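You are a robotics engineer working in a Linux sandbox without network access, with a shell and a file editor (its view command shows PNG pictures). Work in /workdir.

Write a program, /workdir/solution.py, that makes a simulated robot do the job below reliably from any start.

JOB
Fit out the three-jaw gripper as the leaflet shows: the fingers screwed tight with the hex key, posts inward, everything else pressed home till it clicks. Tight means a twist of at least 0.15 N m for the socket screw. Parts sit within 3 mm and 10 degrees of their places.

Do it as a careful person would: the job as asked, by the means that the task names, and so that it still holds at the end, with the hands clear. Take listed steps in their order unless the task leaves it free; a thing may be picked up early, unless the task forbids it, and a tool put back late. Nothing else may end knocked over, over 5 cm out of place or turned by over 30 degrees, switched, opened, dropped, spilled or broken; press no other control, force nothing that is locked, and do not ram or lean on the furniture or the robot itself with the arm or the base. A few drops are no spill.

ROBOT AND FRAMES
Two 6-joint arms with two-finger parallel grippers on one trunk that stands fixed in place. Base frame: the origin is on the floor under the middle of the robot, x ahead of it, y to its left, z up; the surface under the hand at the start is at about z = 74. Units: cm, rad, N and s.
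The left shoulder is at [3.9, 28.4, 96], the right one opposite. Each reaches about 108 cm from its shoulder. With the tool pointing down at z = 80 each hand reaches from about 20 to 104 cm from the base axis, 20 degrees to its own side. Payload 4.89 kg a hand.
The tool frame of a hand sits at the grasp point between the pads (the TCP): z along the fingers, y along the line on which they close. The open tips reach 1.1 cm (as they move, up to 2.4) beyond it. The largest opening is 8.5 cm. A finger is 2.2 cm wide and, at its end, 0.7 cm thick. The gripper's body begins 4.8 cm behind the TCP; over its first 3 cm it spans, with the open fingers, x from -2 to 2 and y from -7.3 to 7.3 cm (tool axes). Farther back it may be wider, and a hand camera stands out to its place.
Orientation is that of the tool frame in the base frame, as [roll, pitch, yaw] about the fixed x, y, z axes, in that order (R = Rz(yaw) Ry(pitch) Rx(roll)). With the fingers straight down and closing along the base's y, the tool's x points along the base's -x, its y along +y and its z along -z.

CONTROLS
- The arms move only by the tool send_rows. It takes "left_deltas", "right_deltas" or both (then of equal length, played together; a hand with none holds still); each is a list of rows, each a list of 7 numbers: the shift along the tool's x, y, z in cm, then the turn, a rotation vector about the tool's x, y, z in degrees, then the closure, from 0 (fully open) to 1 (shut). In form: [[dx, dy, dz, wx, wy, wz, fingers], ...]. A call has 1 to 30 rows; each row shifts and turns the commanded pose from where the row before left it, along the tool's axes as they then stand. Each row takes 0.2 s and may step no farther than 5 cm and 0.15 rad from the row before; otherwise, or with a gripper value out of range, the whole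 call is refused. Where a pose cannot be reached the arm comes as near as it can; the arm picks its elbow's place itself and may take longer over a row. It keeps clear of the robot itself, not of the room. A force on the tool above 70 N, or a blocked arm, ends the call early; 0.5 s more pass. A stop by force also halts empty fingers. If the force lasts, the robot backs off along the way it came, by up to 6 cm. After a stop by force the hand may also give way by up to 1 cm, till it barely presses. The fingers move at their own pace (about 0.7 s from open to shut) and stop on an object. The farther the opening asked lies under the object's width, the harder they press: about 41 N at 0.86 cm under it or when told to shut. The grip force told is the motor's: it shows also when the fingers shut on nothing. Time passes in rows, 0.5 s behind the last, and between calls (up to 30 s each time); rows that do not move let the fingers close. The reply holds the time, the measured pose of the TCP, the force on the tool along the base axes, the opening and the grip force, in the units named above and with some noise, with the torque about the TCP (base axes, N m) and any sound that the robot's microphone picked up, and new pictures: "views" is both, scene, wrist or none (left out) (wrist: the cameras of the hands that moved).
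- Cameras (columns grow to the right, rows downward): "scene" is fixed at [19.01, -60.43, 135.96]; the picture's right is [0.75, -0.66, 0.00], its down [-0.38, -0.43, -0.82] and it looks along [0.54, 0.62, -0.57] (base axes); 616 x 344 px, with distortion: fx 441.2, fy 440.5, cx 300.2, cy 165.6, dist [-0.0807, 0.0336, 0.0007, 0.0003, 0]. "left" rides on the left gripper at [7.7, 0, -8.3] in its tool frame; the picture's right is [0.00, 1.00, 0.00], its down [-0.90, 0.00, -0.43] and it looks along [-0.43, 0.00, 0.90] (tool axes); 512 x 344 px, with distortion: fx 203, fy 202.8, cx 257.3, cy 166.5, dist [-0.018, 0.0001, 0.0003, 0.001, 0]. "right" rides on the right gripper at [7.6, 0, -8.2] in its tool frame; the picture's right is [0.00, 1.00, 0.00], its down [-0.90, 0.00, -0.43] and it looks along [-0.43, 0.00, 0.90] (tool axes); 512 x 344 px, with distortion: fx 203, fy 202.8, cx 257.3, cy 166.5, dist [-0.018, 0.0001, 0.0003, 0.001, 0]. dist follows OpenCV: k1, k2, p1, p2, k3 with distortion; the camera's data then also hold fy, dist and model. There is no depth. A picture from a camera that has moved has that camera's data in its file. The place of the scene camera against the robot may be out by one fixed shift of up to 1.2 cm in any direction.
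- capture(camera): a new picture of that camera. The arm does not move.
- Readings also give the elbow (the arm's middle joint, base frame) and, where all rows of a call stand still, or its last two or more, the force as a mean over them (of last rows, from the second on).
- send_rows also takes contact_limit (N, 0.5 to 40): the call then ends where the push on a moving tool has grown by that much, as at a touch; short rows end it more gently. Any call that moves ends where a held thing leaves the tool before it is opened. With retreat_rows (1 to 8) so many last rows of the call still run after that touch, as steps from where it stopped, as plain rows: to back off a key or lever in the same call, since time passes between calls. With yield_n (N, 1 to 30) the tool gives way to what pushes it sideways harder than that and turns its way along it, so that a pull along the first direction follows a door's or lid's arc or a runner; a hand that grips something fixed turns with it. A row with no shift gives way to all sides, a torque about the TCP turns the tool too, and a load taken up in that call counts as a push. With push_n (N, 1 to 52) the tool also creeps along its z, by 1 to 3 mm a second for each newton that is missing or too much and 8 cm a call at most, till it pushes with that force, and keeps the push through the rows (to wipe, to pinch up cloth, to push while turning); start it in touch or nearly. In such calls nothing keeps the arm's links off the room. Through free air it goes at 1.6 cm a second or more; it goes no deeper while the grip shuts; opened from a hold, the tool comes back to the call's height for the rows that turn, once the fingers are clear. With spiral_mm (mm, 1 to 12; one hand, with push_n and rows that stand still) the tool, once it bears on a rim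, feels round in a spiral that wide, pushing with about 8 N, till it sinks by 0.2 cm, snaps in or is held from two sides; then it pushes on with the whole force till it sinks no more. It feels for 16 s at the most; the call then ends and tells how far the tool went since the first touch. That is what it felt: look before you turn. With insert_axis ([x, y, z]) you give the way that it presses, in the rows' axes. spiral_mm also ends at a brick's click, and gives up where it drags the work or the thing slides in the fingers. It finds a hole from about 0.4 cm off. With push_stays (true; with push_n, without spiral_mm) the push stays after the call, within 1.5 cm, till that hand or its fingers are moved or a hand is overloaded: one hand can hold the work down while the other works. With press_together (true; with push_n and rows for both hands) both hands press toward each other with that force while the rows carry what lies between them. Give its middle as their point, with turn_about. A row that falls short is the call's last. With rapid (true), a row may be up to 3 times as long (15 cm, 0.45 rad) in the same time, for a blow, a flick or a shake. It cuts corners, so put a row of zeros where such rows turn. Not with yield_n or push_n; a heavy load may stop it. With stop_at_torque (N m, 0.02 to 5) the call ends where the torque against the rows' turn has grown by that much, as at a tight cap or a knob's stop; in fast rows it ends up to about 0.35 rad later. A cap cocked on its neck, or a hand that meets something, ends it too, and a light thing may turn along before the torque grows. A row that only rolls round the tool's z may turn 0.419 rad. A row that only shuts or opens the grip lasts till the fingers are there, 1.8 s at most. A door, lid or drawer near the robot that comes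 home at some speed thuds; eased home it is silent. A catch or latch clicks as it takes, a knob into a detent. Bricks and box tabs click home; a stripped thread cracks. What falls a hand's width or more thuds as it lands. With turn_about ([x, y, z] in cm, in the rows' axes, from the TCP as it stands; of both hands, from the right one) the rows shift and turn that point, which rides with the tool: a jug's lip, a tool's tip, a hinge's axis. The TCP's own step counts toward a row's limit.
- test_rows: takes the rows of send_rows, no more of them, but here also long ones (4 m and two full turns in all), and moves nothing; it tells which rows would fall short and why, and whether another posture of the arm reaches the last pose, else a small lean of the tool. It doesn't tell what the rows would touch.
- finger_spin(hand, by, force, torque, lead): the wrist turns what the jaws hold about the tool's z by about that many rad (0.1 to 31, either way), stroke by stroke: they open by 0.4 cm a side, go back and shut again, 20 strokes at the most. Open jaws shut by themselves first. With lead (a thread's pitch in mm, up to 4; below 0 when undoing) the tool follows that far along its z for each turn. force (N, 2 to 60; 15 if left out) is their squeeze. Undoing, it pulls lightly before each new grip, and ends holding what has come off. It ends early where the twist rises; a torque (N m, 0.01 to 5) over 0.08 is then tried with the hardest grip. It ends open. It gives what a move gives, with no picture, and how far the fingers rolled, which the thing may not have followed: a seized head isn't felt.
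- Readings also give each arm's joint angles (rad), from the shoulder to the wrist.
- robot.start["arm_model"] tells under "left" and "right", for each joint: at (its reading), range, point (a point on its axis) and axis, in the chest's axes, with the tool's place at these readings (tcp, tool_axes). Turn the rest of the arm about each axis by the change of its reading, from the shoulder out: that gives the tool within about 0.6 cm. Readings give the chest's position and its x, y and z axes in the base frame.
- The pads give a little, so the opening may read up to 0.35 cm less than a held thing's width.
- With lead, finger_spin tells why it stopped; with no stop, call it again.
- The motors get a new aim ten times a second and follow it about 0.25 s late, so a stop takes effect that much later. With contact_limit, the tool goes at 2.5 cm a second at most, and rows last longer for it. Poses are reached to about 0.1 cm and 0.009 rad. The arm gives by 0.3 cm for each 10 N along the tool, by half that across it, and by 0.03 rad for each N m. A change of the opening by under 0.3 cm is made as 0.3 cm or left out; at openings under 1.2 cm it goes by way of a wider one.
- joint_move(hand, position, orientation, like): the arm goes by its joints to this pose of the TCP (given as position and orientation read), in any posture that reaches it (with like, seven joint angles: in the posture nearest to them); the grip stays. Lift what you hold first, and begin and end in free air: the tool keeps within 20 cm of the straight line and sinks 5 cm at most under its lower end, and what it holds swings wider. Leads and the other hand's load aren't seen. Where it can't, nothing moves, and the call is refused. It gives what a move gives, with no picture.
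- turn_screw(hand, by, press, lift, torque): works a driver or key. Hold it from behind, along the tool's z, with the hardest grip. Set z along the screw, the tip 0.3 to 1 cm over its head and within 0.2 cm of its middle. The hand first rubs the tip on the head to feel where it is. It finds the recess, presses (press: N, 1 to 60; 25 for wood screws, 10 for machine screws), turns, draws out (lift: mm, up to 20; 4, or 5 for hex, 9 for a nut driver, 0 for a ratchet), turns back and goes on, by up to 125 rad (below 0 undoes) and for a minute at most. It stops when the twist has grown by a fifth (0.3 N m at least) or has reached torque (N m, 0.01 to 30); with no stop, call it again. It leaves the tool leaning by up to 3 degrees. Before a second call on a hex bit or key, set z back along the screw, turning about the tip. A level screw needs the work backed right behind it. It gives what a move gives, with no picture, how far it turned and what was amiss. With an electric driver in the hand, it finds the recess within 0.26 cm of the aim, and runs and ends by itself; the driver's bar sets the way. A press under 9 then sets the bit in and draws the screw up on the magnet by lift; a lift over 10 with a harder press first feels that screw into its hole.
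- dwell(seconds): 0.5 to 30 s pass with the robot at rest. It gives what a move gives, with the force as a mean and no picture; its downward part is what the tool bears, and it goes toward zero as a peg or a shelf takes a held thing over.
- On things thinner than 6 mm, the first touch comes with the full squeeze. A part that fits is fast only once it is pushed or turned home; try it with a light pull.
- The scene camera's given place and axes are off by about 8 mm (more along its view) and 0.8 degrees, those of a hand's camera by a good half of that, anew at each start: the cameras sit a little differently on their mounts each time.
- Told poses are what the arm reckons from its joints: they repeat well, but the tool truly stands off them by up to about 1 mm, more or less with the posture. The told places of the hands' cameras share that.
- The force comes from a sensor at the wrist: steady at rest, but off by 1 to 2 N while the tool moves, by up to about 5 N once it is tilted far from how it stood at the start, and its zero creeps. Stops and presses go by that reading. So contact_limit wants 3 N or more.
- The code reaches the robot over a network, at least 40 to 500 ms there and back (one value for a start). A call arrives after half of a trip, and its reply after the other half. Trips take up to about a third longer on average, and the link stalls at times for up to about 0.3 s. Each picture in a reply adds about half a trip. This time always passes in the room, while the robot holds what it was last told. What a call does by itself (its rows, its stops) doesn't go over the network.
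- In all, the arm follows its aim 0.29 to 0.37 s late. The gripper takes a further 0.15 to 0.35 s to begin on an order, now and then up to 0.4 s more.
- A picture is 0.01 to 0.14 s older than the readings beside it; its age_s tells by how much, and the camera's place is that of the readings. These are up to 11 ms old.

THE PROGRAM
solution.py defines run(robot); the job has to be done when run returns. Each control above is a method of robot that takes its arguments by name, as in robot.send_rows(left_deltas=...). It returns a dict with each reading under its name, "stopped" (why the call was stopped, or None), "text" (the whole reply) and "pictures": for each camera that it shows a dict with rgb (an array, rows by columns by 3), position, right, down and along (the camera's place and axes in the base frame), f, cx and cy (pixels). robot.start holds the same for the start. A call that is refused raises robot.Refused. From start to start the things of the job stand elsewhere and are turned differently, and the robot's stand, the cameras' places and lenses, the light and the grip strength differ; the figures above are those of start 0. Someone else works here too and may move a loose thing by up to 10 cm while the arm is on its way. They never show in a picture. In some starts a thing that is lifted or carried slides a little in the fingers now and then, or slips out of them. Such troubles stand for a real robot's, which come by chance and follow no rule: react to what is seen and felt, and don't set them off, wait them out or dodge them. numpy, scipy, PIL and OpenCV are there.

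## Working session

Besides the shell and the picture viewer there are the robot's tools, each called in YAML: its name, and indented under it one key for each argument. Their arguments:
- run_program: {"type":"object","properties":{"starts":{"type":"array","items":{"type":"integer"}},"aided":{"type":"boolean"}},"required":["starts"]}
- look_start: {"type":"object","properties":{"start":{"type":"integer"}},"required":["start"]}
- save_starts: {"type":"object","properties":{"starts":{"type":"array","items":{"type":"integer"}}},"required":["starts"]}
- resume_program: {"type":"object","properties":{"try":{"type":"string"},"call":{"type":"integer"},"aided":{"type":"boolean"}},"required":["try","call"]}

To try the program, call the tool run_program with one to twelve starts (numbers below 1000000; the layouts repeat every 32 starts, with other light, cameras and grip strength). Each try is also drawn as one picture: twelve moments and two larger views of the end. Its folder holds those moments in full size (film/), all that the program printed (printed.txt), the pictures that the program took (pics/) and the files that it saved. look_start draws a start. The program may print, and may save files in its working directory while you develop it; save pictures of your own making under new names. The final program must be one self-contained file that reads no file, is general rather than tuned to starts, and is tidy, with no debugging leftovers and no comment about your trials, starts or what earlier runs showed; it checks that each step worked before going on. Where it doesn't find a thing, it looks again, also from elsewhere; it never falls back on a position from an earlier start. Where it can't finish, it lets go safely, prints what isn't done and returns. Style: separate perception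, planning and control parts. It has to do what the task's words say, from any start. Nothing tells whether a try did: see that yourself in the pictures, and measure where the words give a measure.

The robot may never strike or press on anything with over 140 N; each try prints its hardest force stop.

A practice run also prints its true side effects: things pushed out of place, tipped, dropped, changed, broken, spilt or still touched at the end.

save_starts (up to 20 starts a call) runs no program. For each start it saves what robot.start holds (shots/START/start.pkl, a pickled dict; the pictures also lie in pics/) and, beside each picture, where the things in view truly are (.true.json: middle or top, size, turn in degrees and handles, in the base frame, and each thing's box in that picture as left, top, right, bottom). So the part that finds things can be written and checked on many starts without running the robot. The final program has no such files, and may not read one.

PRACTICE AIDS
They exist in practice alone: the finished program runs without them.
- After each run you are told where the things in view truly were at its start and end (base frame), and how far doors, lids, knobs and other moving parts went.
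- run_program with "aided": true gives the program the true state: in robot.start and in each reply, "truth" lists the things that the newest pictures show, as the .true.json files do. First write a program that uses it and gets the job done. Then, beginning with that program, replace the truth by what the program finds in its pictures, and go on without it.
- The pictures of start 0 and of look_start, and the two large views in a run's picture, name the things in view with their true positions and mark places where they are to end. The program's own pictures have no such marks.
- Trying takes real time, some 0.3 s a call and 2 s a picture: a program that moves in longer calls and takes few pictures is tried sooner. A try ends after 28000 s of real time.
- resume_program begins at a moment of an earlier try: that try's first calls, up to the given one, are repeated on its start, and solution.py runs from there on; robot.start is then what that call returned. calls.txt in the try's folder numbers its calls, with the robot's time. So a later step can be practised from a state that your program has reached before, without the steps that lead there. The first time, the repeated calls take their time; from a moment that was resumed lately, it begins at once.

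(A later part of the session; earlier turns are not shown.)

```bash
cd /workdir && ls -la . src && wc -l src/*.py && cat build.py && cat src/a_base.py
```

```text
.:
total 252
drwxr-xr-x  8 agent agent  4096 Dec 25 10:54 .
drwxr-xr-x 22 root  root   4096 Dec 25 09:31 ..
-rw-r--r--  1 agent agent 36090 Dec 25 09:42 allp.pkl
-rw-r--r--  1 agent agent   362 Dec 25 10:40 build.py
-rw-r--r--  1 agent agent 45747 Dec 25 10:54 core.py
-rw-r--r--  1 agent agent   571 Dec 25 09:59 crop.py
-rw-r--r--  1 agent agent  2577 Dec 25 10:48 dev.py
-rw-r--r--  1 agent agent   313 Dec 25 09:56 dump.py
-rw-r--r--  1 agent agent  4805 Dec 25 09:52 geo.py
-rw-r--r--  1 agent agent  1914 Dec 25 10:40 hubs.pkl
-rw-r--r--  1 agent agent  2384 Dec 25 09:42 lib0.py
-rw-r--r--  1 agent agent  6628 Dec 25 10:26 lib1.py
-rw-r--r--  1 agent agent     0 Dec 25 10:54 log.txt
-rw-r--r--  1 agent agent   698 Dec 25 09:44 mos.py
-rw-r--r--  1 agent agent  2655 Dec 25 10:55 o1.txt
-rw-r--r--  1 agent agent  2327 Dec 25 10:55 o2.txt
drwxr-xr-x  2 agent agent  4096 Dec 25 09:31 pics
drwxr-xr-x 29 agent agent  4096 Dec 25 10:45 runs
drwxr-xr-x 34 agent agent  4096 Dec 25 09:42 shots
-rw-r--r--  1 agent agent 29996 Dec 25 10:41 solution.py
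drwxr-xr-x  2 agent agent  4096 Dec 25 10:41 src
drwxr-xr-x  3 agent agent  4096 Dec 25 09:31 start0
-rw-r--r--  1 agent agent   845 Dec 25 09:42 stats.py
-rw-r--r--  1 agent agent   292 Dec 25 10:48 t_cal.py
-rw-r--r--  1 agent agent   531 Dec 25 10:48 t_close.py
-rw-r--r--  1 agent agent   544 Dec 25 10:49 t_close2.py
-rw-r--r--  1 agent agent  1507 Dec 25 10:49 t_col.py
-rw-r--r--  1 agent agent  1587 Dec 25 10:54 t_det.py
-rw-r--r--  1 agent agent  1162 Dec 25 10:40 t_fix.py
-rw-r--r--  1 agent agent  1059 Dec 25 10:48 t_hard.py
-rw-r--r--  1 agent agent   729 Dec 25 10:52 t_map.py
-rw-r--r--  1 agent agent   686 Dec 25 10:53 t_ov.py
-rw-r--r--  1 agent agent   245 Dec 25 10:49 t_s.py
-rw-r--r--  1 agent agent  1906 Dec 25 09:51 tri.py
-rw-r--r--  1 agent agent   301 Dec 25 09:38 up.py
drwxr-xr-x  2 agent agent  4096 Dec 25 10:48 v

src:
total 60
drwxr-xr-x 2 agent agent  4096 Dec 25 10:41 .
drwxr-xr-x 8 agent agent  4096 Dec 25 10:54 ..
-rw-r--r-- 1 agent agent  8029 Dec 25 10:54 a_base.py
-rw-r--r-- 1 agent agent 28079 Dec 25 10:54 b_see.py
-rw-r--r-- 1 agent agent  1729 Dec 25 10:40 c_plan.py
-rw-r--r-- 1 agent agent  3689 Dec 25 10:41 d_control.py
-rw-r--r-- 1 agent agent  2537 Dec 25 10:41 x_collect.py
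-rw-r--r-- 1 agent agent  1684 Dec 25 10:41 x_rec.py
  226 src/a_base.py
  543 src/b_see.py
   42 src/c_plan.py
   84 src/d_control.py
   38 src/x_collect.py
   27 src/x_rec.py
  960 total
import sys,glob
# build.py [extra files] -> solution.py ; always also writes core.py (without extras)
core=''.join(open(f).read() for f in sorted(glob.glob('/workdir/src/[a-z]_*.py')))
open('/workdir/core.py','w').write(core)
if len(sys.argv)>1:
    open('/workdir/solution.py','w').write(core+''.join('\n\n'+open(f).read() for f in sys.argv[1:] if f!='final'))
"""Fits out the three-jaw gripper as its leaflet shows.

Lengths are in cm, angles in degrees, forces in N. The parts of this file:
geometry and models, perception, planning, control, and the job itself.
"""
import itertools
from dataclasses import dataclass, field

import cv2
import numpy as np
from scipy import ndimage
from scipy.optimize import least_squares
from scipy.spatial.transform import Rotation

# ======================================================================
# Geometry
# ======================================================================

X, Y, UP = np.eye(3)
DOWN = np.diag([-1.0, 1.0, -1.0])
SIDE = {"left": 1, "right": -1}
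OTHER = {"left": "right", "right": "left"}


class Failed(Exception):
    """A step that did not work."""


def vec(*values):
    return np.array(values, float)


def norm(v):
    return np.linalg.norm(v, axis=-1)


def unit(v):
    return v / (norm(v)[..., None] + 1e-12)


def wrap(angle):
    return (angle + 180) % 360 - 180


def turn(axis, angle=1.0):
    return Rotation.from_rotvec(np.radians(angle) * np.asarray(axis, float)).as_matrix()


def turn_vector(R):
    return np.degrees(Rotation.from_matrix(R).as_rotvec())


def heading(v):
    return float(np.degrees(np.arctan2(v[1], v[0])))


def towards(angle):
    return turn(UP, angle)[:, 0]


def tool(yaw=0.0, pitch=0.0, roll=0.0):
    """Fingers down, the camera looking along yaw; pitch swings the fingers that way."""
    return turn(UP, yaw) @ turn(Y, -pitch) @ turn(X, roll) @ DOWN


class Pose:
    def __init__(self, p=(0, 0, 0), R=None):
        self.p = np.array(p, float)
        self.R = np.eye(3) if R is None else R

    def __matmul__(self, other):
        if isinstance(other, Pose):
            return Pose(self.R @ other.p + self.p, self.R @ other.R)
        return np.asarray(other, float) @ self.R.T + self.p

    def inverse(self):
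        return Pose(-self.p @ self.R, self.R.T)

    def local(self, points):
        return (points - self.p) @ self.R

    def shifted(self, shift):
        return Pose(self.p + shift, self.R)

    def ahead(self, distance):
        return self.shifted(self.R[:, 2] * distance)

    def at_height(self, z):
        return Pose([*self.p[:2], z], self.R)


def ring(radius, z, count, centre=(0, 0)):
    a = np.arange(count) * 2 * np.pi / count
    return np.c_[centre[0] + radius * np.cos(a), centre[1] + radius * np.sin(a), np.full(count, z)]


class Solid:
    """A box, or a cylinder about its own z."""

    def __init__(self, pose, half, is_round=False):
        self.pose, self.half, self.is_round = pose, np.array(half, float), is_round

    def placed(self, pose):
        return Solid(pose @ self.pose, self.half, self.is_round)

    def distance(self, points):
        q = np.abs(self.pose.local(points))
        if self.is_round:
            d = np.stack([np.hypot(q[..., 0], q[..., 1]), q[..., 2]], -1) - self.half[1:]
        else:
            d = q - self.half
        return norm(np.maximum(d, 0)) + np.minimum(d.max(-1), 0)

    def corners(self):
        if self.is_round:
            return self.pose @ (np.vstack([ring(1, -1, 24), ring(1, 1, 24)]) * self.half)
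        return self.pose @ (np.array(list(itertools.product((-1, 1), repeat=3))) * self.half)

    def skin(self, spacing):
        """Points all over the surface."""
        ticks = [np.linspace(-1, 1, int(np.ceil(2 * h / spacing)) + 1) for h in self.half]
        q = np.stack(np.meshgrid(*ticks), -1).reshape(-1, 3)
        q = q[np.abs(q).max(1) == 1]
        if self.is_round:
            q[:, :2] = unit(q[:, :2]) * np.abs(q[:, :2]).max(1, keepdims=True)
        return self.pose @ (q * self.half)


def box(x0, x1, y0, y1, z0, z1):
    low, high = vec(x0, y0, z0), vec(x1, y1, z1)
    return Solid(Pose((low + high) / 2), np.abs(high - low) / 2)


def rod(radius, z0, z1, x=0.0, y=0.0):
    return Solid(Pose([x, y, (z0 + z1) / 2]), [radius, radius, abs(z1 - z0) / 2], True)


def placed(solids, pose):
    return [s.placed(pose) for s in solids]


def clearance(solids, points):
    return np.min([s.distance(points) for s in solids], axis=0)


# ======================================================================
# Models: the fixture (origin on the table under its hub), the parts and the hand
# ======================================================================

TABLE = 74.0
JAWS = [Pose(R=turn(UP, angle)) for angle in (0, 120, 240)]
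JAW_TOP, PORT_TOP, PLATE_TOP = 7.4, 4.0, 0.8
PIN_RADIUS, SCREW_RADIUS = 4.5, 6.1
OPEN_PORT, SHUT_PORT = vec(-7.93, 2.4, PORT_TOP), vec(-7.93, -2.4, PORT_TOP)

PLATE = box(-10.5, 7.2, -8, 8, 0, PLATE_TOP)
TRAYS = [box(-2.7, 5.7, 15.1, 27.9, 0, 1.6), box(-11.3, -7.7, 19.15, 28.35, 0, 1.3)]
BODY = rod(6.2, 0, 6.0)
PORT_BLOCK = box(-10.2, -6.2, -4.8, 4.8, 0, PORT_TOP)
JAW_BARS = [box(1.8, 7.2, -1.1, 1.1, 6.0, JAW_TOP).placed(jaw) for jaw in JAWS]
TOWER = [BODY, PORT_BLOCK, box(-6.3, -5, -2, 2, 0, 3.5), rod(1.4, 0, JAW_TOP), *JAW_BARS]
BOLTS = [rod(0.6, 0, 1.2, x, y) for x in (-9.3, 6) for y in (-6.9, 6.9)]
FIXTURE = [PLATE, *TRAYS, *BOLTS, *TOWER]

TRAY_HOLES = [rod(0.7, 1.5, 1.6, 1.5 + x, 21.5 + y) for x in (-2.2, 2.2) for y in (-4.2, 0, 4.2)] + [
    rod(0.7, 1.2, 1.3, -9.5, 23.75 + y) for y in (-2.76, 2.76)]


@dataclass(eq=False)
class Kind:
    """A part's shape about its middle, with z up as it is mounted."""
    name: str
    pieces: list            # (solid, material); upright steel mirrors the table and has no material
    lies: bool              # whether it comes lying on its side

    @property
    def solids(self):
        return [solid for solid, _ in self.pieces if solid.half[2] > 0]

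    @property
    def half_length(self):
        return max(s.pose.p[2] + s.half[2] for s in self.solids)

    def radius(self, z):
        return np.max([s.half[0] * (np.abs(z - s.pose.p[2]) <= s.half[2] + 1e-6) for s in self.solids], axis=0)


def coupling(colour):
    return Kind(colour + " coupling", [(rod(0.5, -1.8, -0.6), "steel"), (rod(0.8, -0.6, 0.2), "steel"),
                                       (rod(0.8, 0.2, 1.8), colour)], True)


POST, SCREW_HOLE, BAR_TOP = -1.7, 1.6, -1.15
BLUE, RED = coupling("blue"), coupling("red")
PUSHER = Kind("pusher", [(rod(0.8, -1.7, -0.5), "amber"), (rod(1.2, -0.5, 1.7), "amber")], True)
PIN = Kind("pin", [(rod(0.5, -1.35, 1.35), "steel")], True)
SCREW = Kind("screw", [(rod(0.39, -1.45, 0.65), "black"), (rod(0.65, 0.65, 1.45), "black")], True)
PAD = Kind("pad", [(rod(0.9, -0.95, 0.95), "amber")], False)
FINGER = Kind("finger", [(box(-2.6, 2.6, -1, 1, -2.3, BAR_TOP), None),
                         (box(-2.6, 2.6, -1, 1, BAR_TOP, BAR_TOP), "steel"),
                         (rod(0.5, BAR_TOP, BAR_TOP), "black"), (rod(0.42, BAR_TOP, BAR_TOP, SCREW_HOLE), "black"),
                         (rod(0.8, BAR_TOP, 1.1, POST), None), (rod(0.75, 1.1, 1.1, POST), "steel"),
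                         (rod(0.5, 1.1, 2.3, POST), None), (rod(0.45, 2.3, 2.3, POST), "steel")], False)
KEY = Kind("key", [(box(-3.15, 3.15, -0.95, 0.95, 3.4, 5), "yellow")], False)
KEY_SHAFT, KEY_HOLDER = rod(0.35, -5, 3.4), box(-2.8, 2.8, -2.8, 2.8, -5.5, -1)

FULL_GAP = 8.5
CAMERA_MOUNT = Pose([7.65, 0, -8.25], turn(Y, -25.45) @ turn(UP, 90))


def tip_reach(gap):
    """How far the fingertips stand beyond the TCP."""
    return float(np.interp(gap, [0, 2, 3.4, 6, FULL_GAP], [2.4, 2.4, 2.32, 1.88, 1.1]))


def hand_solids(gap):
    """Four finger pieces, then the linkages, the body and the camera, in the tool frame."""
    tip, face = tip_reach(gap), gap / 2
    fingers, links = [], []
    for s in (1, -1):
        fingers += [box(-1.1, 1.1, s * face, s * (face + 0.75), tip - 3.8, tip),
                    box(-1.1, 1.1, s * (face + 0.6), s * (face + 1.5), tip - 4, tip - 0.7)]
        links += [box(-1.8, 1.8, s * (face + 0.3), s * (face + 3.3), tip - 6.3, tip - 3.8),
                  box(-2, 2, s * 1.5, s * (6.5 + gap / 10), -10, -4.2)]
    return [*fingers, *links, box(-2, 2, -4, 4, -8, -4.8), rod(4.3, -18, -7.8),
            box(4, 11, -2.6, 2.6, -14.5, -7)]
```

```bash
cd /workdir && cat src/b_see.py
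```

```text
# ======================================================================
# Perception
# ======================================================================

class View:
    """A hand camera's picture, with the tool pose at which it was taken."""

    def __init__(self, picture, hand, tool_pose, mount, gap):
        self.hand, self.tool, self.mount, self.gap = hand, tool_pose, mount, gap
        self.rgb = picture["rgb"].astype(np.float32)
        self.focal = vec(picture["f"], picture.get("fy", picture["f"]))
        self.centre = vec(picture["cx"], picture["cy"])
        self.dist = vec(*picture.get("dist", [0] * 5))
        self.shape = self.rgb.shape[:2]

    @property
    def camera(self):
        return self.tool @ self.mount

    def project(self, points, camera=None):
        c = (camera or self.camera).local(points)
        depth = np.maximum(c[..., 2], 0.3)
        x, y = c[..., 0] / depth, c[..., 1] / depth
        r2 = np.minimum(x * x + y * y, 4)
        k1, k2, p1, p2 = self.dist[:4]
        k = 1 + k1 * r2 + k2 * r2 * r2
        x_, y_ = np.clip(x, -2, 2), np.clip(y, -2, 2)
        return np.stack([x * k + 2 * p1 * x_ * y_ + p2 * (r2 + 2 * x_ * x_),
                         y * k + 2 * p2 * x_ * y_ + p1 * (r2 + 2 * y_ * y_)], -1) * self.focal + self.centre

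    def on_plane(self, pixels, z):
        """Where the rays through these pixels meet a level plane."""
        xy = (np.asarray(pixels, float) - self.centre) / self.focal
        ideal = xy
        for _ in range(2):
            r2 = (ideal ** 2).sum(-1, keepdims=True)
            ideal = xy / (1 + self.dist[0] * r2 + self.dist[1] * r2 * r2)
        camera = self.camera
        rays = np.concatenate([ideal, np.ones_like(ideal[..., :1])], -1) @ camera.R.T
        return camera.p + rays * ((z - camera.p[2]) / np.minimum(rays[..., 2], -1e-3))[..., None]

    def ground(self):
        return self.on_plane(np.stack(np.indices(self.shape)[::-1], -1), TABLE)

    def cover(self, solids, grow=0):
        """The pixels that these solids cover."""
        mask = np.zeros(self.shape, np.uint8)
        camera = self.camera
        for solid in solids:
            points = solid.corners()
            if camera.local(points)[:, 2].min() < 1:
                points = solid.skin(solid.half.max() / 4)
                points = points[camera.local(points)[:, 2] > 0.5]
            if len(points) > 2:
                hull = cv2.convexHull(np.round(self.project(points) * 16).astype(np.int32))
                cv2.fillConvexPoly(mask, hull, 1, shift=4)
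        if grow:
            mask = cv2.dilate(mask, cv2.getStructuringElement(cv2.MORPH_ELLIPSE, (2 * grow + 1,) * 2))
        return mask > 0

    def own_hand(self, grow=4):
        return self.cover(placed(hand_solids(self.gap)[:-1], self.tool), grow)

    def colour(self, blur):
        """Brightness, warmth (red over blue) and greenness, all as logarithms."""
        r, g, b = np.moveaxis(np.log(cv2.GaussianBlur(self.rgb, (0, 0), blur) + 4), -1, 0)
        return np.dstack([(r + g + b) / 3, r - b, g - (r + b) / 2])


def sample(image, pixels, outside=0.0):
    """Bilinear samples of an image at (column, row) places."""
    flat = np.asarray(pixels, np.float32).reshape(-1, 2)
    count = len(flat)
    flat = np.pad(flat, ((0, -count % 1024), (0, 0))).reshape(-1, 1024, 2)
    values = cv2.remap(image.astype(np.float32), flat, None, cv2.INTER_LINEAR,
                       borderMode=cv2.BORDER_CONSTANT, borderValue=(outside,) * 4)
    return values.reshape(-1, *image.shape[2:])[:count].reshape(*pixels.shape[:-1], *image.shape[2:])


def grid(xs, ys, z=0.0):
    return np.array([(x, y, z) for x in xs for y in ys], float)


def table_colour(colour, usable):
    """The commonest warm colour among the usable pixels."""
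    pixels = colour[usable][::3]
    pixels = pixels[pixels[:, 1] > 0.12]
    if len(pixels) < 200:
        raise Failed("the table is not in view")
    mode = np.median(pixels, axis=0)
    for _ in range(4):
        distance = norm((pixels - mode) / vec(0.5, 0.1, 0.04))
        mode = np.median(pixels[distance <= np.median(distance)], axis=0)
    return mode


def find_fixture(views):
    """The fixture's rough pose, by its pattern of dark, steel and bare table, and how well it fits."""
    around = grid(np.arange(-13, 10, 1.5), np.arange(-11, 31, 1.5))
    apart = clearance(FIXTURE, around)
    tops = lambda solids: np.vstack([p[p[:, 2] > p[:, 2].max() - 0.01] for p in (
        Solid(s.pose, s.half - vec(0.5, 0.5, 0), s.is_round).skin(1.3) for s in solids)])
    dark = tops([BODY, *TRAYS])
    pattern = [dark[clearance(TOWER[3:], dark) > 0.8], tops([PORT_BLOCK, *JAW_BARS]),
               around[(apart > 1) & (apart < 3)]]
    evidence = []
    for view in views:
        colour, ground, free = view.colour(1.0), view.ground(), ~view.own_hand(12)
        table = table_colour(colour, free & (np.abs(ground[..., 1]) < 45) & (norm(ground[..., :2]) < 100))
        light, warmth = colour[..., 0] - table[0], colour[..., 1] / table[1]
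        grey = np.clip(3 - 4.5 * warmth, -1, 1)
        maps = [np.minimum(grey, np.clip(-4 * light, -1, 1)), np.minimum(grey, np.clip(4 * light + 1, -1, 1)), -grey]
        evidence.append([m * free for m in maps])

    def best_of(places, yaws):
        scores = np.zeros((len(yaws), len(places)))
        for row, yaw in zip(scores, yaws):
            for view, maps in zip(views, evidence):
                for points, image in zip(pattern, maps):
                    row += sample(image, view.project(places[:, None] + points @ turn(UP, yaw).T)).mean(1)
        i, j = np.unravel_index(scores.argmax(), scores.shape)
        return Pose(places[j], turn(UP, yaws[i])), scores[i, j] / 3

    pose, _ = best_of(grid(np.arange(32, 92, 1.5), np.arange(-24, 24.1, 1.5), TABLE), [-12, 0, 12])
    near = np.arange(-2, 2.1, 0.4)
    return best_of(pose.p + grid(near, near), heading(pose.R[:, 0]) + np.arange(-8, 9, 2))


def fixture_edges():
    """Points on the fixture's sharpest edges, each with the way to the bright side of it."""
    def rim(centre, radius, count, bright_outside=True):
        points = ring(radius, centre[2], count, centre)
        return points, unit(points - centre) * (1 if bright_outside else -1)

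    def border(solid, spacing):
        points, inward = [], []
        for axis, sign in itertools.product((0, 1), (1, -1)):
            for along in np.arange(0.4 - solid.half[1 - axis], solid.half[1 - axis] - 0.3, spacing):
                q = solid.half * sign * np.eye(3)[axis] + along * np.eye(3)[1 - axis] + solid.half * UP
                points.append(solid.pose @ q)
                inward.append(-sign * solid.pose.R[:, axis])
        return np.array(points), np.array(inward)

    edges = [border(bar, 0.45) for bar in JAW_BARS] + [border(PORT_BLOCK, 0.55)]
    edges += [rim(UP * JAW_TOP, 1.4, 20, False), rim(UP * JAW_TOP, 0.85, 16)]
    for jaw in JAWS:
        edges += [rim(jaw @ vec(PIN_RADIUS, 0, JAW_TOP), 0.52, 12), rim(jaw @ vec(SCREW_RADIUS, 0, JAW_TOP), 0.38, 8)]
    return [np.vstack(column) for column in zip(*edges)]


def hidden(solids, points, eye):
    """Which points these solids hide from the eye."""
    steps = np.arange(0.4, 9, 0.4)[:, None, None]
    return clearance(solids, points + steps * unit(eye - points)).min(0) < -0.05


def find_edges(view, image, points, across, reach):
    """Searches across each model edge for the steepest rise of the image; gives pixels, normals and rises."""
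    pixels = view.project(points)
    along = unit(view.project(points + 0.02 * np.cross(across, UP)) - pixels)
    normal = np.c_[-along[:, 1], along[:, 0]]
    normal *= np.sign((normal * (view.project(points + 0.02 * across) - pixels)).sum(1))[:, None]
    offsets = np.arange(-reach - 0.75, reach + 0.76, 0.25)
    profile = sample(image, pixels[:, None] + offsets[:, None] * normal[:, None], np.nan)
    rise = np.nan_to_num(profile[:, 6:] - profile[:, :-6])
    peak, rows = np.clip(rise.argmax(1), 1, rise.shape[1] - 2), np.arange(len(rise))
    before, top, after = (rise[rows, peak + k] for k in (-1, 0, 1))
    between = np.clip(0.5 * (before - after) / np.minimum(before - 2 * top + after, -1e-6), -1, 1)
    found = pixels + (offsets[3:-3][peak] + 0.25 * between)[:, None] * normal
    return found, normal, np.where((top >= before) & (top >= after), top, 0)


def calibrate(views, fixture):
    """Fits one hand's camera mount and the fixture's pose, as that hand reckons it, to its views.

    The mount is corrected in place. Gives the fixture's pose and the share of edges that fit."""
    points, across = fixture_edges()
    mount = views[0].mount
    greys = [cv2.GaussianBlur(view.rgb.mean(2), (0, 0), 0.6) for view in views]
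    usable = []
    for view in views:
        world = fixture @ points
        blocked = sample(view.own_hand(14), view.project(world), 1) > 0
        usable.append(~blocked & ~hidden(placed(TOWER, fixture), world, view.camera.p))
    state, rough = np.zeros(11), fixture
    spread = vec(0.5, 0.5, 0.5, 0.3, 0.3, 0.3, 2, 2, 0.05, 3, 0.5)

    def poses(s):
        return CAMERA_MOUNT @ Pose(s[:3], turn(s[3:6])), rough @ Pose(s[6:9], turn(UP, s[9]))

    for reach, farthest in ((14, 22), (10, 22), (6, 22), (3, 22), (5, 60), (3.5, 60), (2.5, 60), (2, 60), (2, 60)):
        matches = []
        for view, grey, use in zip(views, greys, usable):
            found, normal, rise = find_edges(view, grey, fixture @ points[use], across[use] @ fixture.R.T, reach)
            good = (rise > 0.05 * np.median(grey)) & (norm(view.camera.p - fixture @ (UP * JAW_TOP)) < farthest)
            matches.append((points[use][good], found[good], normal[good]))

        def misfit(s):
            camera, frame = poses(s)
            errors = [((view.project(frame @ model, view.tool @ camera) - found) * normal).sum(1) + s[10]
                      for view, (model, found, normal) in zip(views, matches)]
            return np.concatenate([*errors, np.tile(0.1 * s / spread, 4), np.tile(3 * s[8], 100)])

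        state = least_squares(misfit, state, loss="cauchy", f_scale=max(0.35, reach / 6), max_nfev=8).x
        camera, fixture = poses(state)
        mount.p, mount.R = camera.p, camera.R
    fitting = np.abs(misfit(state)[:sum(len(model) for model, _, _ in matches)]) < 0.8
    return fixture, fitting.sum() / max(1, sum(use.sum() for use in usable))


@dataclass(eq=False)
class Part:
    kind: Kind
    pose: Pose
    quality: float = 0.0    # how plainly it shows, up to about 0.8
    score: float = 0.0
    looks: list = field(default_factory=list)

    @property
    def solids(self):
        return placed(self.kind.solids + ([KEY_SHAFT] if self.kind is KEY else []), self.pose)

    @property
    def axis(self):
        return self.pose.R[:, 2]


def sharpness(ray):
    """How much a view from that far and that steep is worth; 1 from 25 cm straight above."""
    return (25 * np.maximum(ray[..., 2], 0) / (ray ** 2).sum(-1)) ** 3


def plan_view(views, images, points):
    """The mean of what the views show at these points, and the weight behind it; NaN pixels do not count."""
    total, weight = np.zeros(points.shape[:-1]), np.zeros(points.shape[:-1])
    for view, image in zip(views, images):
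        seen = sample(image, view.project(points), np.nan)
        w = np.isfinite(seen) * sharpness(view.camera.p - points)
        total += w * np.nan_to_num(seen)
        weight += w
    return total / (weight + 1e-6), weight


class Bench:
    """What stands fast: the fixture, the table's edges, the leaflet, and what has been mounted so far."""

    def __init__(self, fixtures, views):
        self.fixtures = fixtures
        self.frame = Pose(np.mean([f.p for f in fixtures.values()], axis=0), fixtures["left"].R)
        self.mounted, self.parts, self.holder = [], [], []
        bare, paper = [], []
        for view in views:
            colour, free = view.colour(1.0), ~view.own_hand() & ~view.cover(placed(FIXTURE, self.frame))
            near = norm(self.frame.local(view.ground()) / vec(20, 45, 1)) < 1
            light, warmth, green = np.moveaxis(colour - table_colour(colour, free & near), -1, 0)
            bare.append(np.where(free, (np.abs(warmth) < 0.14) & (np.abs(green) < 0.05), np.nan))
            paper.append(np.where(free, (warmth < -0.15) & (light > 0.25), np.nan))
        self.front = -self.table_end(views, bare, -X, 15, np.arange(-35, 36, 2.0))
        self.back = self.table_end(views, bare, X, 10, np.r_[26:42:1.0, -42:-26:1.0], share=0.7)
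        self.left = self.table_end(views, bare, Y, 35, np.arange(-10, 16, 1.0))
        self.right = -self.table_end(views, bare, -Y, 35, np.arange(-15, 11, 1.0))
        self.leaflet = self.find_leaflet(views, paper)

    def table_end(self, views, bare, way, start, across, share=0.5):
        """How far the bare table goes from the hub in one direction."""
        steps = np.arange(start, 80, 0.5)
        points = steps[:, None, None] * way + across[:, None] * np.cross(UP, way)
        seen = plan_view(views, bare, self.frame @ points)[0].mean(1)
        return steps[np.argmax(ndimage.maximum_filter1d(seen, 5, origin=-2) < share)]

    def find_leaflet(self, views, paper):
        """The leaflet as a leaning slab on a foot, placed by the white rim along its lower edge."""
        def contrast(poses, inside, outside):
            points = np.array([pose @ np.vstack([inside, outside]) for pose in poses])
            seen = plan_view(views, paper, self.frame @ points)[0]
            return poses[np.argmax(seen[:, :len(inside)].mean(1) - seen[:, len(inside):].mean(1))]

        along = np.arange(-15, 16, 1.5)
        edge = contrast([Pose([x, 0, 0], turn(UP, yaw)) for x in np.arange(9, 30, 0.25) for yaw in range(-16, 17)],
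                        grid([0.3, 0.7], along), grid([-0.3, -1], along))
        edge = contrast([edge @ Pose([0, y, 0]) for y in np.arange(-12, 12.1, 0.5)],
                        grid([0.3, 0.7], [-20.5, -19, -17, 17, 19, 20.5]), grid([0.3, 0.7], [-25, -23, -22, 22, 23, 25]))
        slab = box(0, 33, -21.5, 21.5, -0.8, 0.3).placed(Pose(R=turn(Y, -55)))
        return placed([slab, box(-0.2, 20, -22, 22, 0, 0.6)], self.frame @ edge)

    def floor(self, points):
        """The height of what a part would lie on: the table, the base plate or a tray."""
        local = self.frame.local(points)
        height = np.zeros(local.shape[:-1])
        for solid in (PLATE, *TRAYS):
            over = (np.abs(local - solid.pose.p) < solid.half)[..., :2].all(-1)
            height[over] = 2 * solid.half[2]
        return TABLE + height

    def near_fixture(self, point, margin=2.0):
        return clearance(FIXTURE, self.frame.local(point)) < margin

    def room(self):
        """The table, the wall at its left, the stores behind, and the robot's own trunk."""
        return [*placed([box(self.front, 80, self.right, self.left, -10, 0),
                         box(-90, 80, self.left + 1.5, self.left + 20, -10, 150),
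                         box(self.back, 80, self.right, self.left, 0, 13),
                         box(self.back + 13, 80, self.right, self.left, 0, 60)], self.frame),
                *self.leaflet, box(-20, 13, -30, 30, 0, 105)]

    def obstacles(self, but=None):
        things = [part for part in self.mounted + self.parts if part is not but]
        return [*self.room(), *placed(FIXTURE, self.frame), *self.holder, *(s for t in things for s in t.solids)]


def smooth_over(image, weight, sigma):
    """A blur that draws only on the weighted pixels."""
    size = image.shape[1::-1]
    stack = cv2.resize(np.dstack([image * weight[..., None], weight]).astype(np.float32), None,
                       fx=0.25, fy=0.25, interpolation=cv2.INTER_AREA)
    stack = cv2.GaussianBlur(stack, (0, 0), sigma / 4) + 0.01 * cv2.GaussianBlur(stack, (0, 0), sigma)
    stack = cv2.resize(stack, size)
    return stack[..., :-1] / (stack[..., -1:] + 1e-6)


def ramp(value, none, full):
    return np.clip((value - none) / (full - none), 0, 1)


class Look:
    """A view turned into maps of how much each pixel looks like each material, NaN where it cannot tell."""

    def __init__(self, view, bench):
        self.view, frame = view, bench.fixtures[view.hand]
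        colour = view.colour(0.6)
        ground = frame.local(view.ground())
        scale = view.focal[0] / (view.camera.p[2] - TABLE)
        low = placed([PLATE, *TRAYS], frame)
        lids = [Solid(s.pose.ahead(s.half[2]), s.half * vec(1, 1, 0)) for s in low]
        on_table = ((ground[..., 0] > bench.front + 0.7) & (ground[..., 0] < bench.back - 0.5)
                    & (ground[..., 1] > bench.right + 1.5) & (ground[..., 1] < bench.left - 1.5))
        self.clear = ~view.own_hand() & ~view.cover(bench.leaflet, 2)
        tall = placed(TOWER, frame) + [s for part in bench.mounted for s in part.solids]
        free = self.clear & on_table & ~view.cover(tall, 2)
        table = free & ~view.cover(low, 2)
        plate = free & view.cover(lids, 2) & ~view.cover(placed(BOLTS + TRAY_HOLES, frame), 1)
        plate &= ~ndimage.binary_dilation(view.cover(low) & ~view.cover(lids))

        usual = table_colour(colour, table)
        off = np.abs(colour - usual)
        plain = table & (off[..., 1] < 0.16) & (off[..., 2] < 0.06)
        for _ in range(2):
            base = smooth_over(colour, plain, 2.2 * scale)
            off = np.abs(colour - base)
            plain = table & (off[..., 0] < 0.3) & (off[..., 1] < 0.09) & (off[..., 2] < 0.05)
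        light, warmth, green = np.moveaxis(colour - np.where(table[..., None], base, usual), -1, 0)
        dark, pale = ramp(light, -0.3, -1.1), ramp(warmth, -0.04, -0.3) * ramp(light, -0.7, -0.35)
        if plate.sum() > 50:
            shade = self.plate_shade(colour[..., 0], plate & view.cover(lids), frame, scale)
            dark = np.where(plate, ramp(shade, -0.03, -0.6), dark)
            pale = np.where(plate, ramp(shade, 0.15, 0.7) * ramp(warmth, -0.12, -0.25), pale)
        tinted = np.maximum(ramp(warmth, -0.6, -0.9), ramp(np.abs(green), 0.1, 0.2))
        yellow = ramp(green, 0.1, 0.5)
        self.maps = {name: np.where(where, value, np.nan).astype(np.float32) for name, value, where in (
            ("black", dark * (1 - ramp(warmth, 0.15, 0.4)) * (1 - tinted), table | plate),
            ("steel", pale * (1 - tinted), table | plate),
            ("blue", ramp(warmth, -0.45, -1.1), free),
            ("red", ramp(green, -0.05, -0.35), free),
            ("amber", ramp(warmth, 0.08, 0.6) * ramp(green, 0.0, 0.05), free),
            ("yellow", yellow * ramp(green - 0.3 * warmth, -0.02, 0.05), self.clear))}

    def plate_shade(self, light, plate, frame, scale):
        """Brightness against the bare plate, which darkens toward the foot of the gripper's body."""
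        points = frame.local(self.view.on_plane(np.argwhere(plate)[:, ::-1], TABLE + PLATE_TOP))
        shadow = np.zeros_like(light)
        shadow[plate] = np.exp(-np.maximum(clearance(TOWER[:2], points), 0) / 1.2)
        plain, depth = plate, 0.0
        for _ in range(4):
            smooth = smooth_over(np.dstack([light, shadow]), plain, 2 * scale)
            a, b = light - smooth[..., 0], shadow - smooth[..., 1]
            depth = np.clip((a * b)[plain].sum() / ((b * b)[plain].sum() + 1), -1.5, 0)
            shade = a - depth * b
            plain = plate & (np.abs(shade) < max(0.12, np.quantile(np.abs(shade[plate]), 0.7)))
        return shade

    def without(self, solids, materials):
        """Takes what these solids cover out of some maps."""
        covered = self.view.cover(solids, 2)
        for name in materials:
            self.maps[name][covered] = np.nan


class Outline:
    """Scores poses of a part in one look, by how much more of its materials lies inside its outline than around it."""
    RIM = 0.45

    def __init__(self, look, kind, near):
        self.view, self.camera, self.kind = look.view, look.view.camera, kind
        corners = [solid.corners() for solid, _ in kind.pieces]
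        self.corners, self.splits = np.vstack(corners), np.cumsum([len(c) for c in corners])[:-1]
        self.middles = np.array([solid.pose.p for solid, _ in kind.pieces])
        self.materials = sorted({material for _, material in kind.pieces if material})
        self.labels = [self.materials.index(material) + 2 if material else 0 for _, material in kind.pieces]
        self.per_cm = self.view.focal[0] / max(self.camera.local(near)[2], 3)
        self.fine = int(np.clip(round(28 / self.per_cm), 1, 4))
        self.per_cm *= self.fine

        reach = norm(self.corners).max() + 1.4
        pixels = self.view.project(near + reach * unit(np.array(list(itertools.product((-1, 0, 1), repeat=3)))))
        self.low = np.clip(np.floor(pixels.min(0)), 0, vec(*self.view.shape[::-1]) - 4).astype(int)
        high = np.clip(np.ceil(pixels.max(0)), self.low + 4, self.view.shape[::-1]).astype(int)
        maps = [look.maps[name][self.low[1]:high[1], self.low[0]:high[0]] for name in self.materials]
        around = np.max([m for m, name in zip(maps, self.materials) if name != "black" or len(maps) == 1], axis=0)
        self.layers = [cv2.resize(np.dstack([np.nan_to_num(m), np.isfinite(m)]).astype(np.float32), None,
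                                  fx=self.fine, fy=self.fine) for m in (around, *maps)]

    def measure(self, pose):
        """The score and the area that was seen, both in square cm."""
        pixels = (self.view.project(pose @ self.corners, self.camera) - self.low + 0.5) * self.fine - 0.5
        hulls = [cv2.convexHull(h) for h in np.split(np.round(pixels * 16).astype(np.int32), self.splits)]
        image = np.zeros(self.layers[0].shape[:2], np.uint8)
        cv2.polylines(image, hulls, True, 1, max(2, round(2 * self.RIM * self.per_cm)), shift=4)
        order = range(len(hulls))
        if self.kind.lies:
            order = np.argsort(-norm(pose @ self.middles - self.camera.p))
        for i in order:
            cv2.fillConvexPoly(image, hulls[i], self.labels[i], shift=4)
        sums = []
        for label, layer in enumerate(self.layers, 1):
            mask = cv2.compare(image, label, cv2.CMP_EQ)
            sums.append(vec(*cv2.mean(layer, mask)[:2]) * cv2.countNonZero(mask) / self.per_cm ** 2)
        rim, (evidence, area) = sums[0], np.sum(sums[1:], axis=0)
        return evidence - area * (0.2 + (rim[0] + 0.15) / (rim[1] + 0.3)), area


def climb(score, start, steps, rounds):
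    """Maximises a score by steps along each axis that are halved when none helps."""
    best, top = np.array(start, float), score(np.array(start, float))
    for halving in range(rounds):
        for _ in range(8):
            before = top
            for move in np.diag(steps) / 2 ** halving:
                for sign in (1, -1):
                    value = score(best + sign * move)
                    if value > top:
                        best, top = best + sign * move, value
                        break
            if top == before:
                break
    return best, top


def resting(kind, bench, x, y, yaw, lift=0.0, tilt=0.0):
    """The pose in which a part comes to rest there; a lying part's head points along yaw."""
    if not kind.lies:
        above = 5.5 if kind is KEY else kind.half_length
        return Pose([x, y, bench.floor(vec(x, y, 0)) + above + lift], turn(UP, yaw))
    along = np.linspace(-1, 1, 21) * kind.half_length
    radius = kind.radius(along)
    props = bench.floor(vec(x, y, 0) + along[:, None] * towards(yaw)) + radius
    slopes = np.linspace(-0.7, 0.7, 71)
    heights = (props - slopes[:, None] * along).max(1)
    i = np.argmin(heights + slopes * np.average(along, weights=radius ** 2))
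    tilt += np.degrees(np.arctan(slopes[i]))
    return Pose([x, y, heights[i] + lift], turn(UP, yaw) @ turn(Y, 90 - tilt))


def fit_part(kind, near, looks, bench, yaws=range(0, 360, 20)):
    """The resting pose near a point that fits the best of the looks best."""
    first = resting(kind, bench, *near[:2], 0)
    outlines = [Outline(look, kind, first.p) for look in looks]
    worth = np.array([o.measure(first)[1] * sharpness(o.camera.p - first.p) for o in outlines])
    order = [i for i in np.argsort(-worth)[:6] if worth[i] > 0.1 * worth.max()]
    outlines = [outlines[i] for i in order]
    tower = placed(TOWER, bench.frame) if bench.near_fixture(near, 3) else []
    spine = np.linspace(-1, 1, 5)[:, None] * UP * kind.half_length

    def score(state, count=6):
        pose = resting(kind, bench, *state)
        value = sum(o.measure(pose)[0] for o in outlines[:count])
        if tower and kind.lies:
            value -= 10 * max(0, 0.25 - clearance(tower[:2], pose @ spine).min())
        return value

    def rough(state):
        return score(state, 3)

    starts = sorted(([*near[:2], yaw] for yaw in ([0] if kind is PAD else yaws)), key=rough)[-2:]
    if len(starts) > 1:
        starts.append([*near[:2], starts[-1][2] + 180])
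    state = max((climb(rough, start, [0.4, 0.4, 12], 3)[0] for start in starts), key=score)
    state = climb(score, state, [0.12, 0.12, 3], 3)[0]
    if kind.lies and tower and len(outlines) > 2:
        state = climb(lambda s: score(s) - 0.1 * len(outlines) * (abs(s[3]) + abs(s[4]) / 40),
                      [*state, 0, 0], [0.16, 0.16, 4, 0.2, 8], 3)[0]
    pose = resting(kind, bench, *state)
    area = sum(o.measure(pose)[1] for o in outlines)
    return Part(kind, pose, score(state) / (area + 1.0), score(state), [looks[i] for i in order])


def spots(material, height, looks, bench, count):
    """The places where the looks together show most of a material."""
    xs, ys = np.arange(bench.front, bench.back, 0.25), np.arange(bench.right, bench.left, 0.25)
    points = bench.frame @ grid(xs, ys).reshape(len(xs), len(ys), 3)
    points[..., 2] = bench.floor(points) + height
    seen, weight = plan_view([look.view for look in looks], [look.maps[material] for look in looks], points)
    seen = ndimage.gaussian_filter(seen * weight / (weight + 0.15), 2.2)
    found = []
    while len(found) < count and seen.max() > 0.2:
        peak = points[np.unravel_index(seen.argmax(), seen.shape)]
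        blob = (norm(points - peak) < 3) & (seen > 0.5 * seen.max())
        pieces = ndimage.label(blob)[0]
        blob = pieces == pieces.flat[seen.argmax()]
        found.append(np.average(points[blob], axis=0, weights=seen[blob]))
        seen[ndimage.binary_dilation(blob, iterations=3)] = 0
    return found


def find_parts(looks, bench, wanted):
    """Finds up to the wanted number of each kind, the plainest kinds first; each find hides its pixels."""
    parts = []
    for kinds, material, height in (([KEY], "yellow", 10), ([BLUE], "blue", 0.9), ([RED], "red", 0.9),
                                    ([PAD, PUSHER], "amber", 1.2), ([FINGER], "steel", 1.2),
                                    ([PIN], "steel", 0.6), ([SCREW], "black", 0.55)):
        for look in looks:
            look.without(bench.holder, ("black", "steel"))
        count = sum(wanted.get(kind, 0) for kind in kinds)
        fits = []
        for near in spots(material, height, looks, bench, count + 4) if count else []:
            fits.append(max((fit_part(kind, near, looks, bench) for kind in kinds), key=lambda part: part.score))
        DEBUG.extend(fits)
        for part in sorted(fits, key=lambda part: -part.quality):
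            enough = sum(p.kind is part.kind for p in parts) >= wanted.get(part.kind, 0)
            taken = any(norm(p.pose.p - part.pose.p) < 1.0 for p in parts)
            if part.quality > LEAST_QUALITY and not enough and not taken:
                parts.append(part)
                if part.kind is KEY:
                    bench.holder = [KEY_HOLDER.placed(part.pose)]
                for look in looks:
                    look.without(part.solids, {FINGER: ["black", "steel"], PIN: ["black"], SCREW: [],
                                               KEY: ["black", "steel", "amber"]}.get(part.kind, ["black", "steel"]))
    return parts


LEAST_QUALITY = 0.03
DEBUG = []
```

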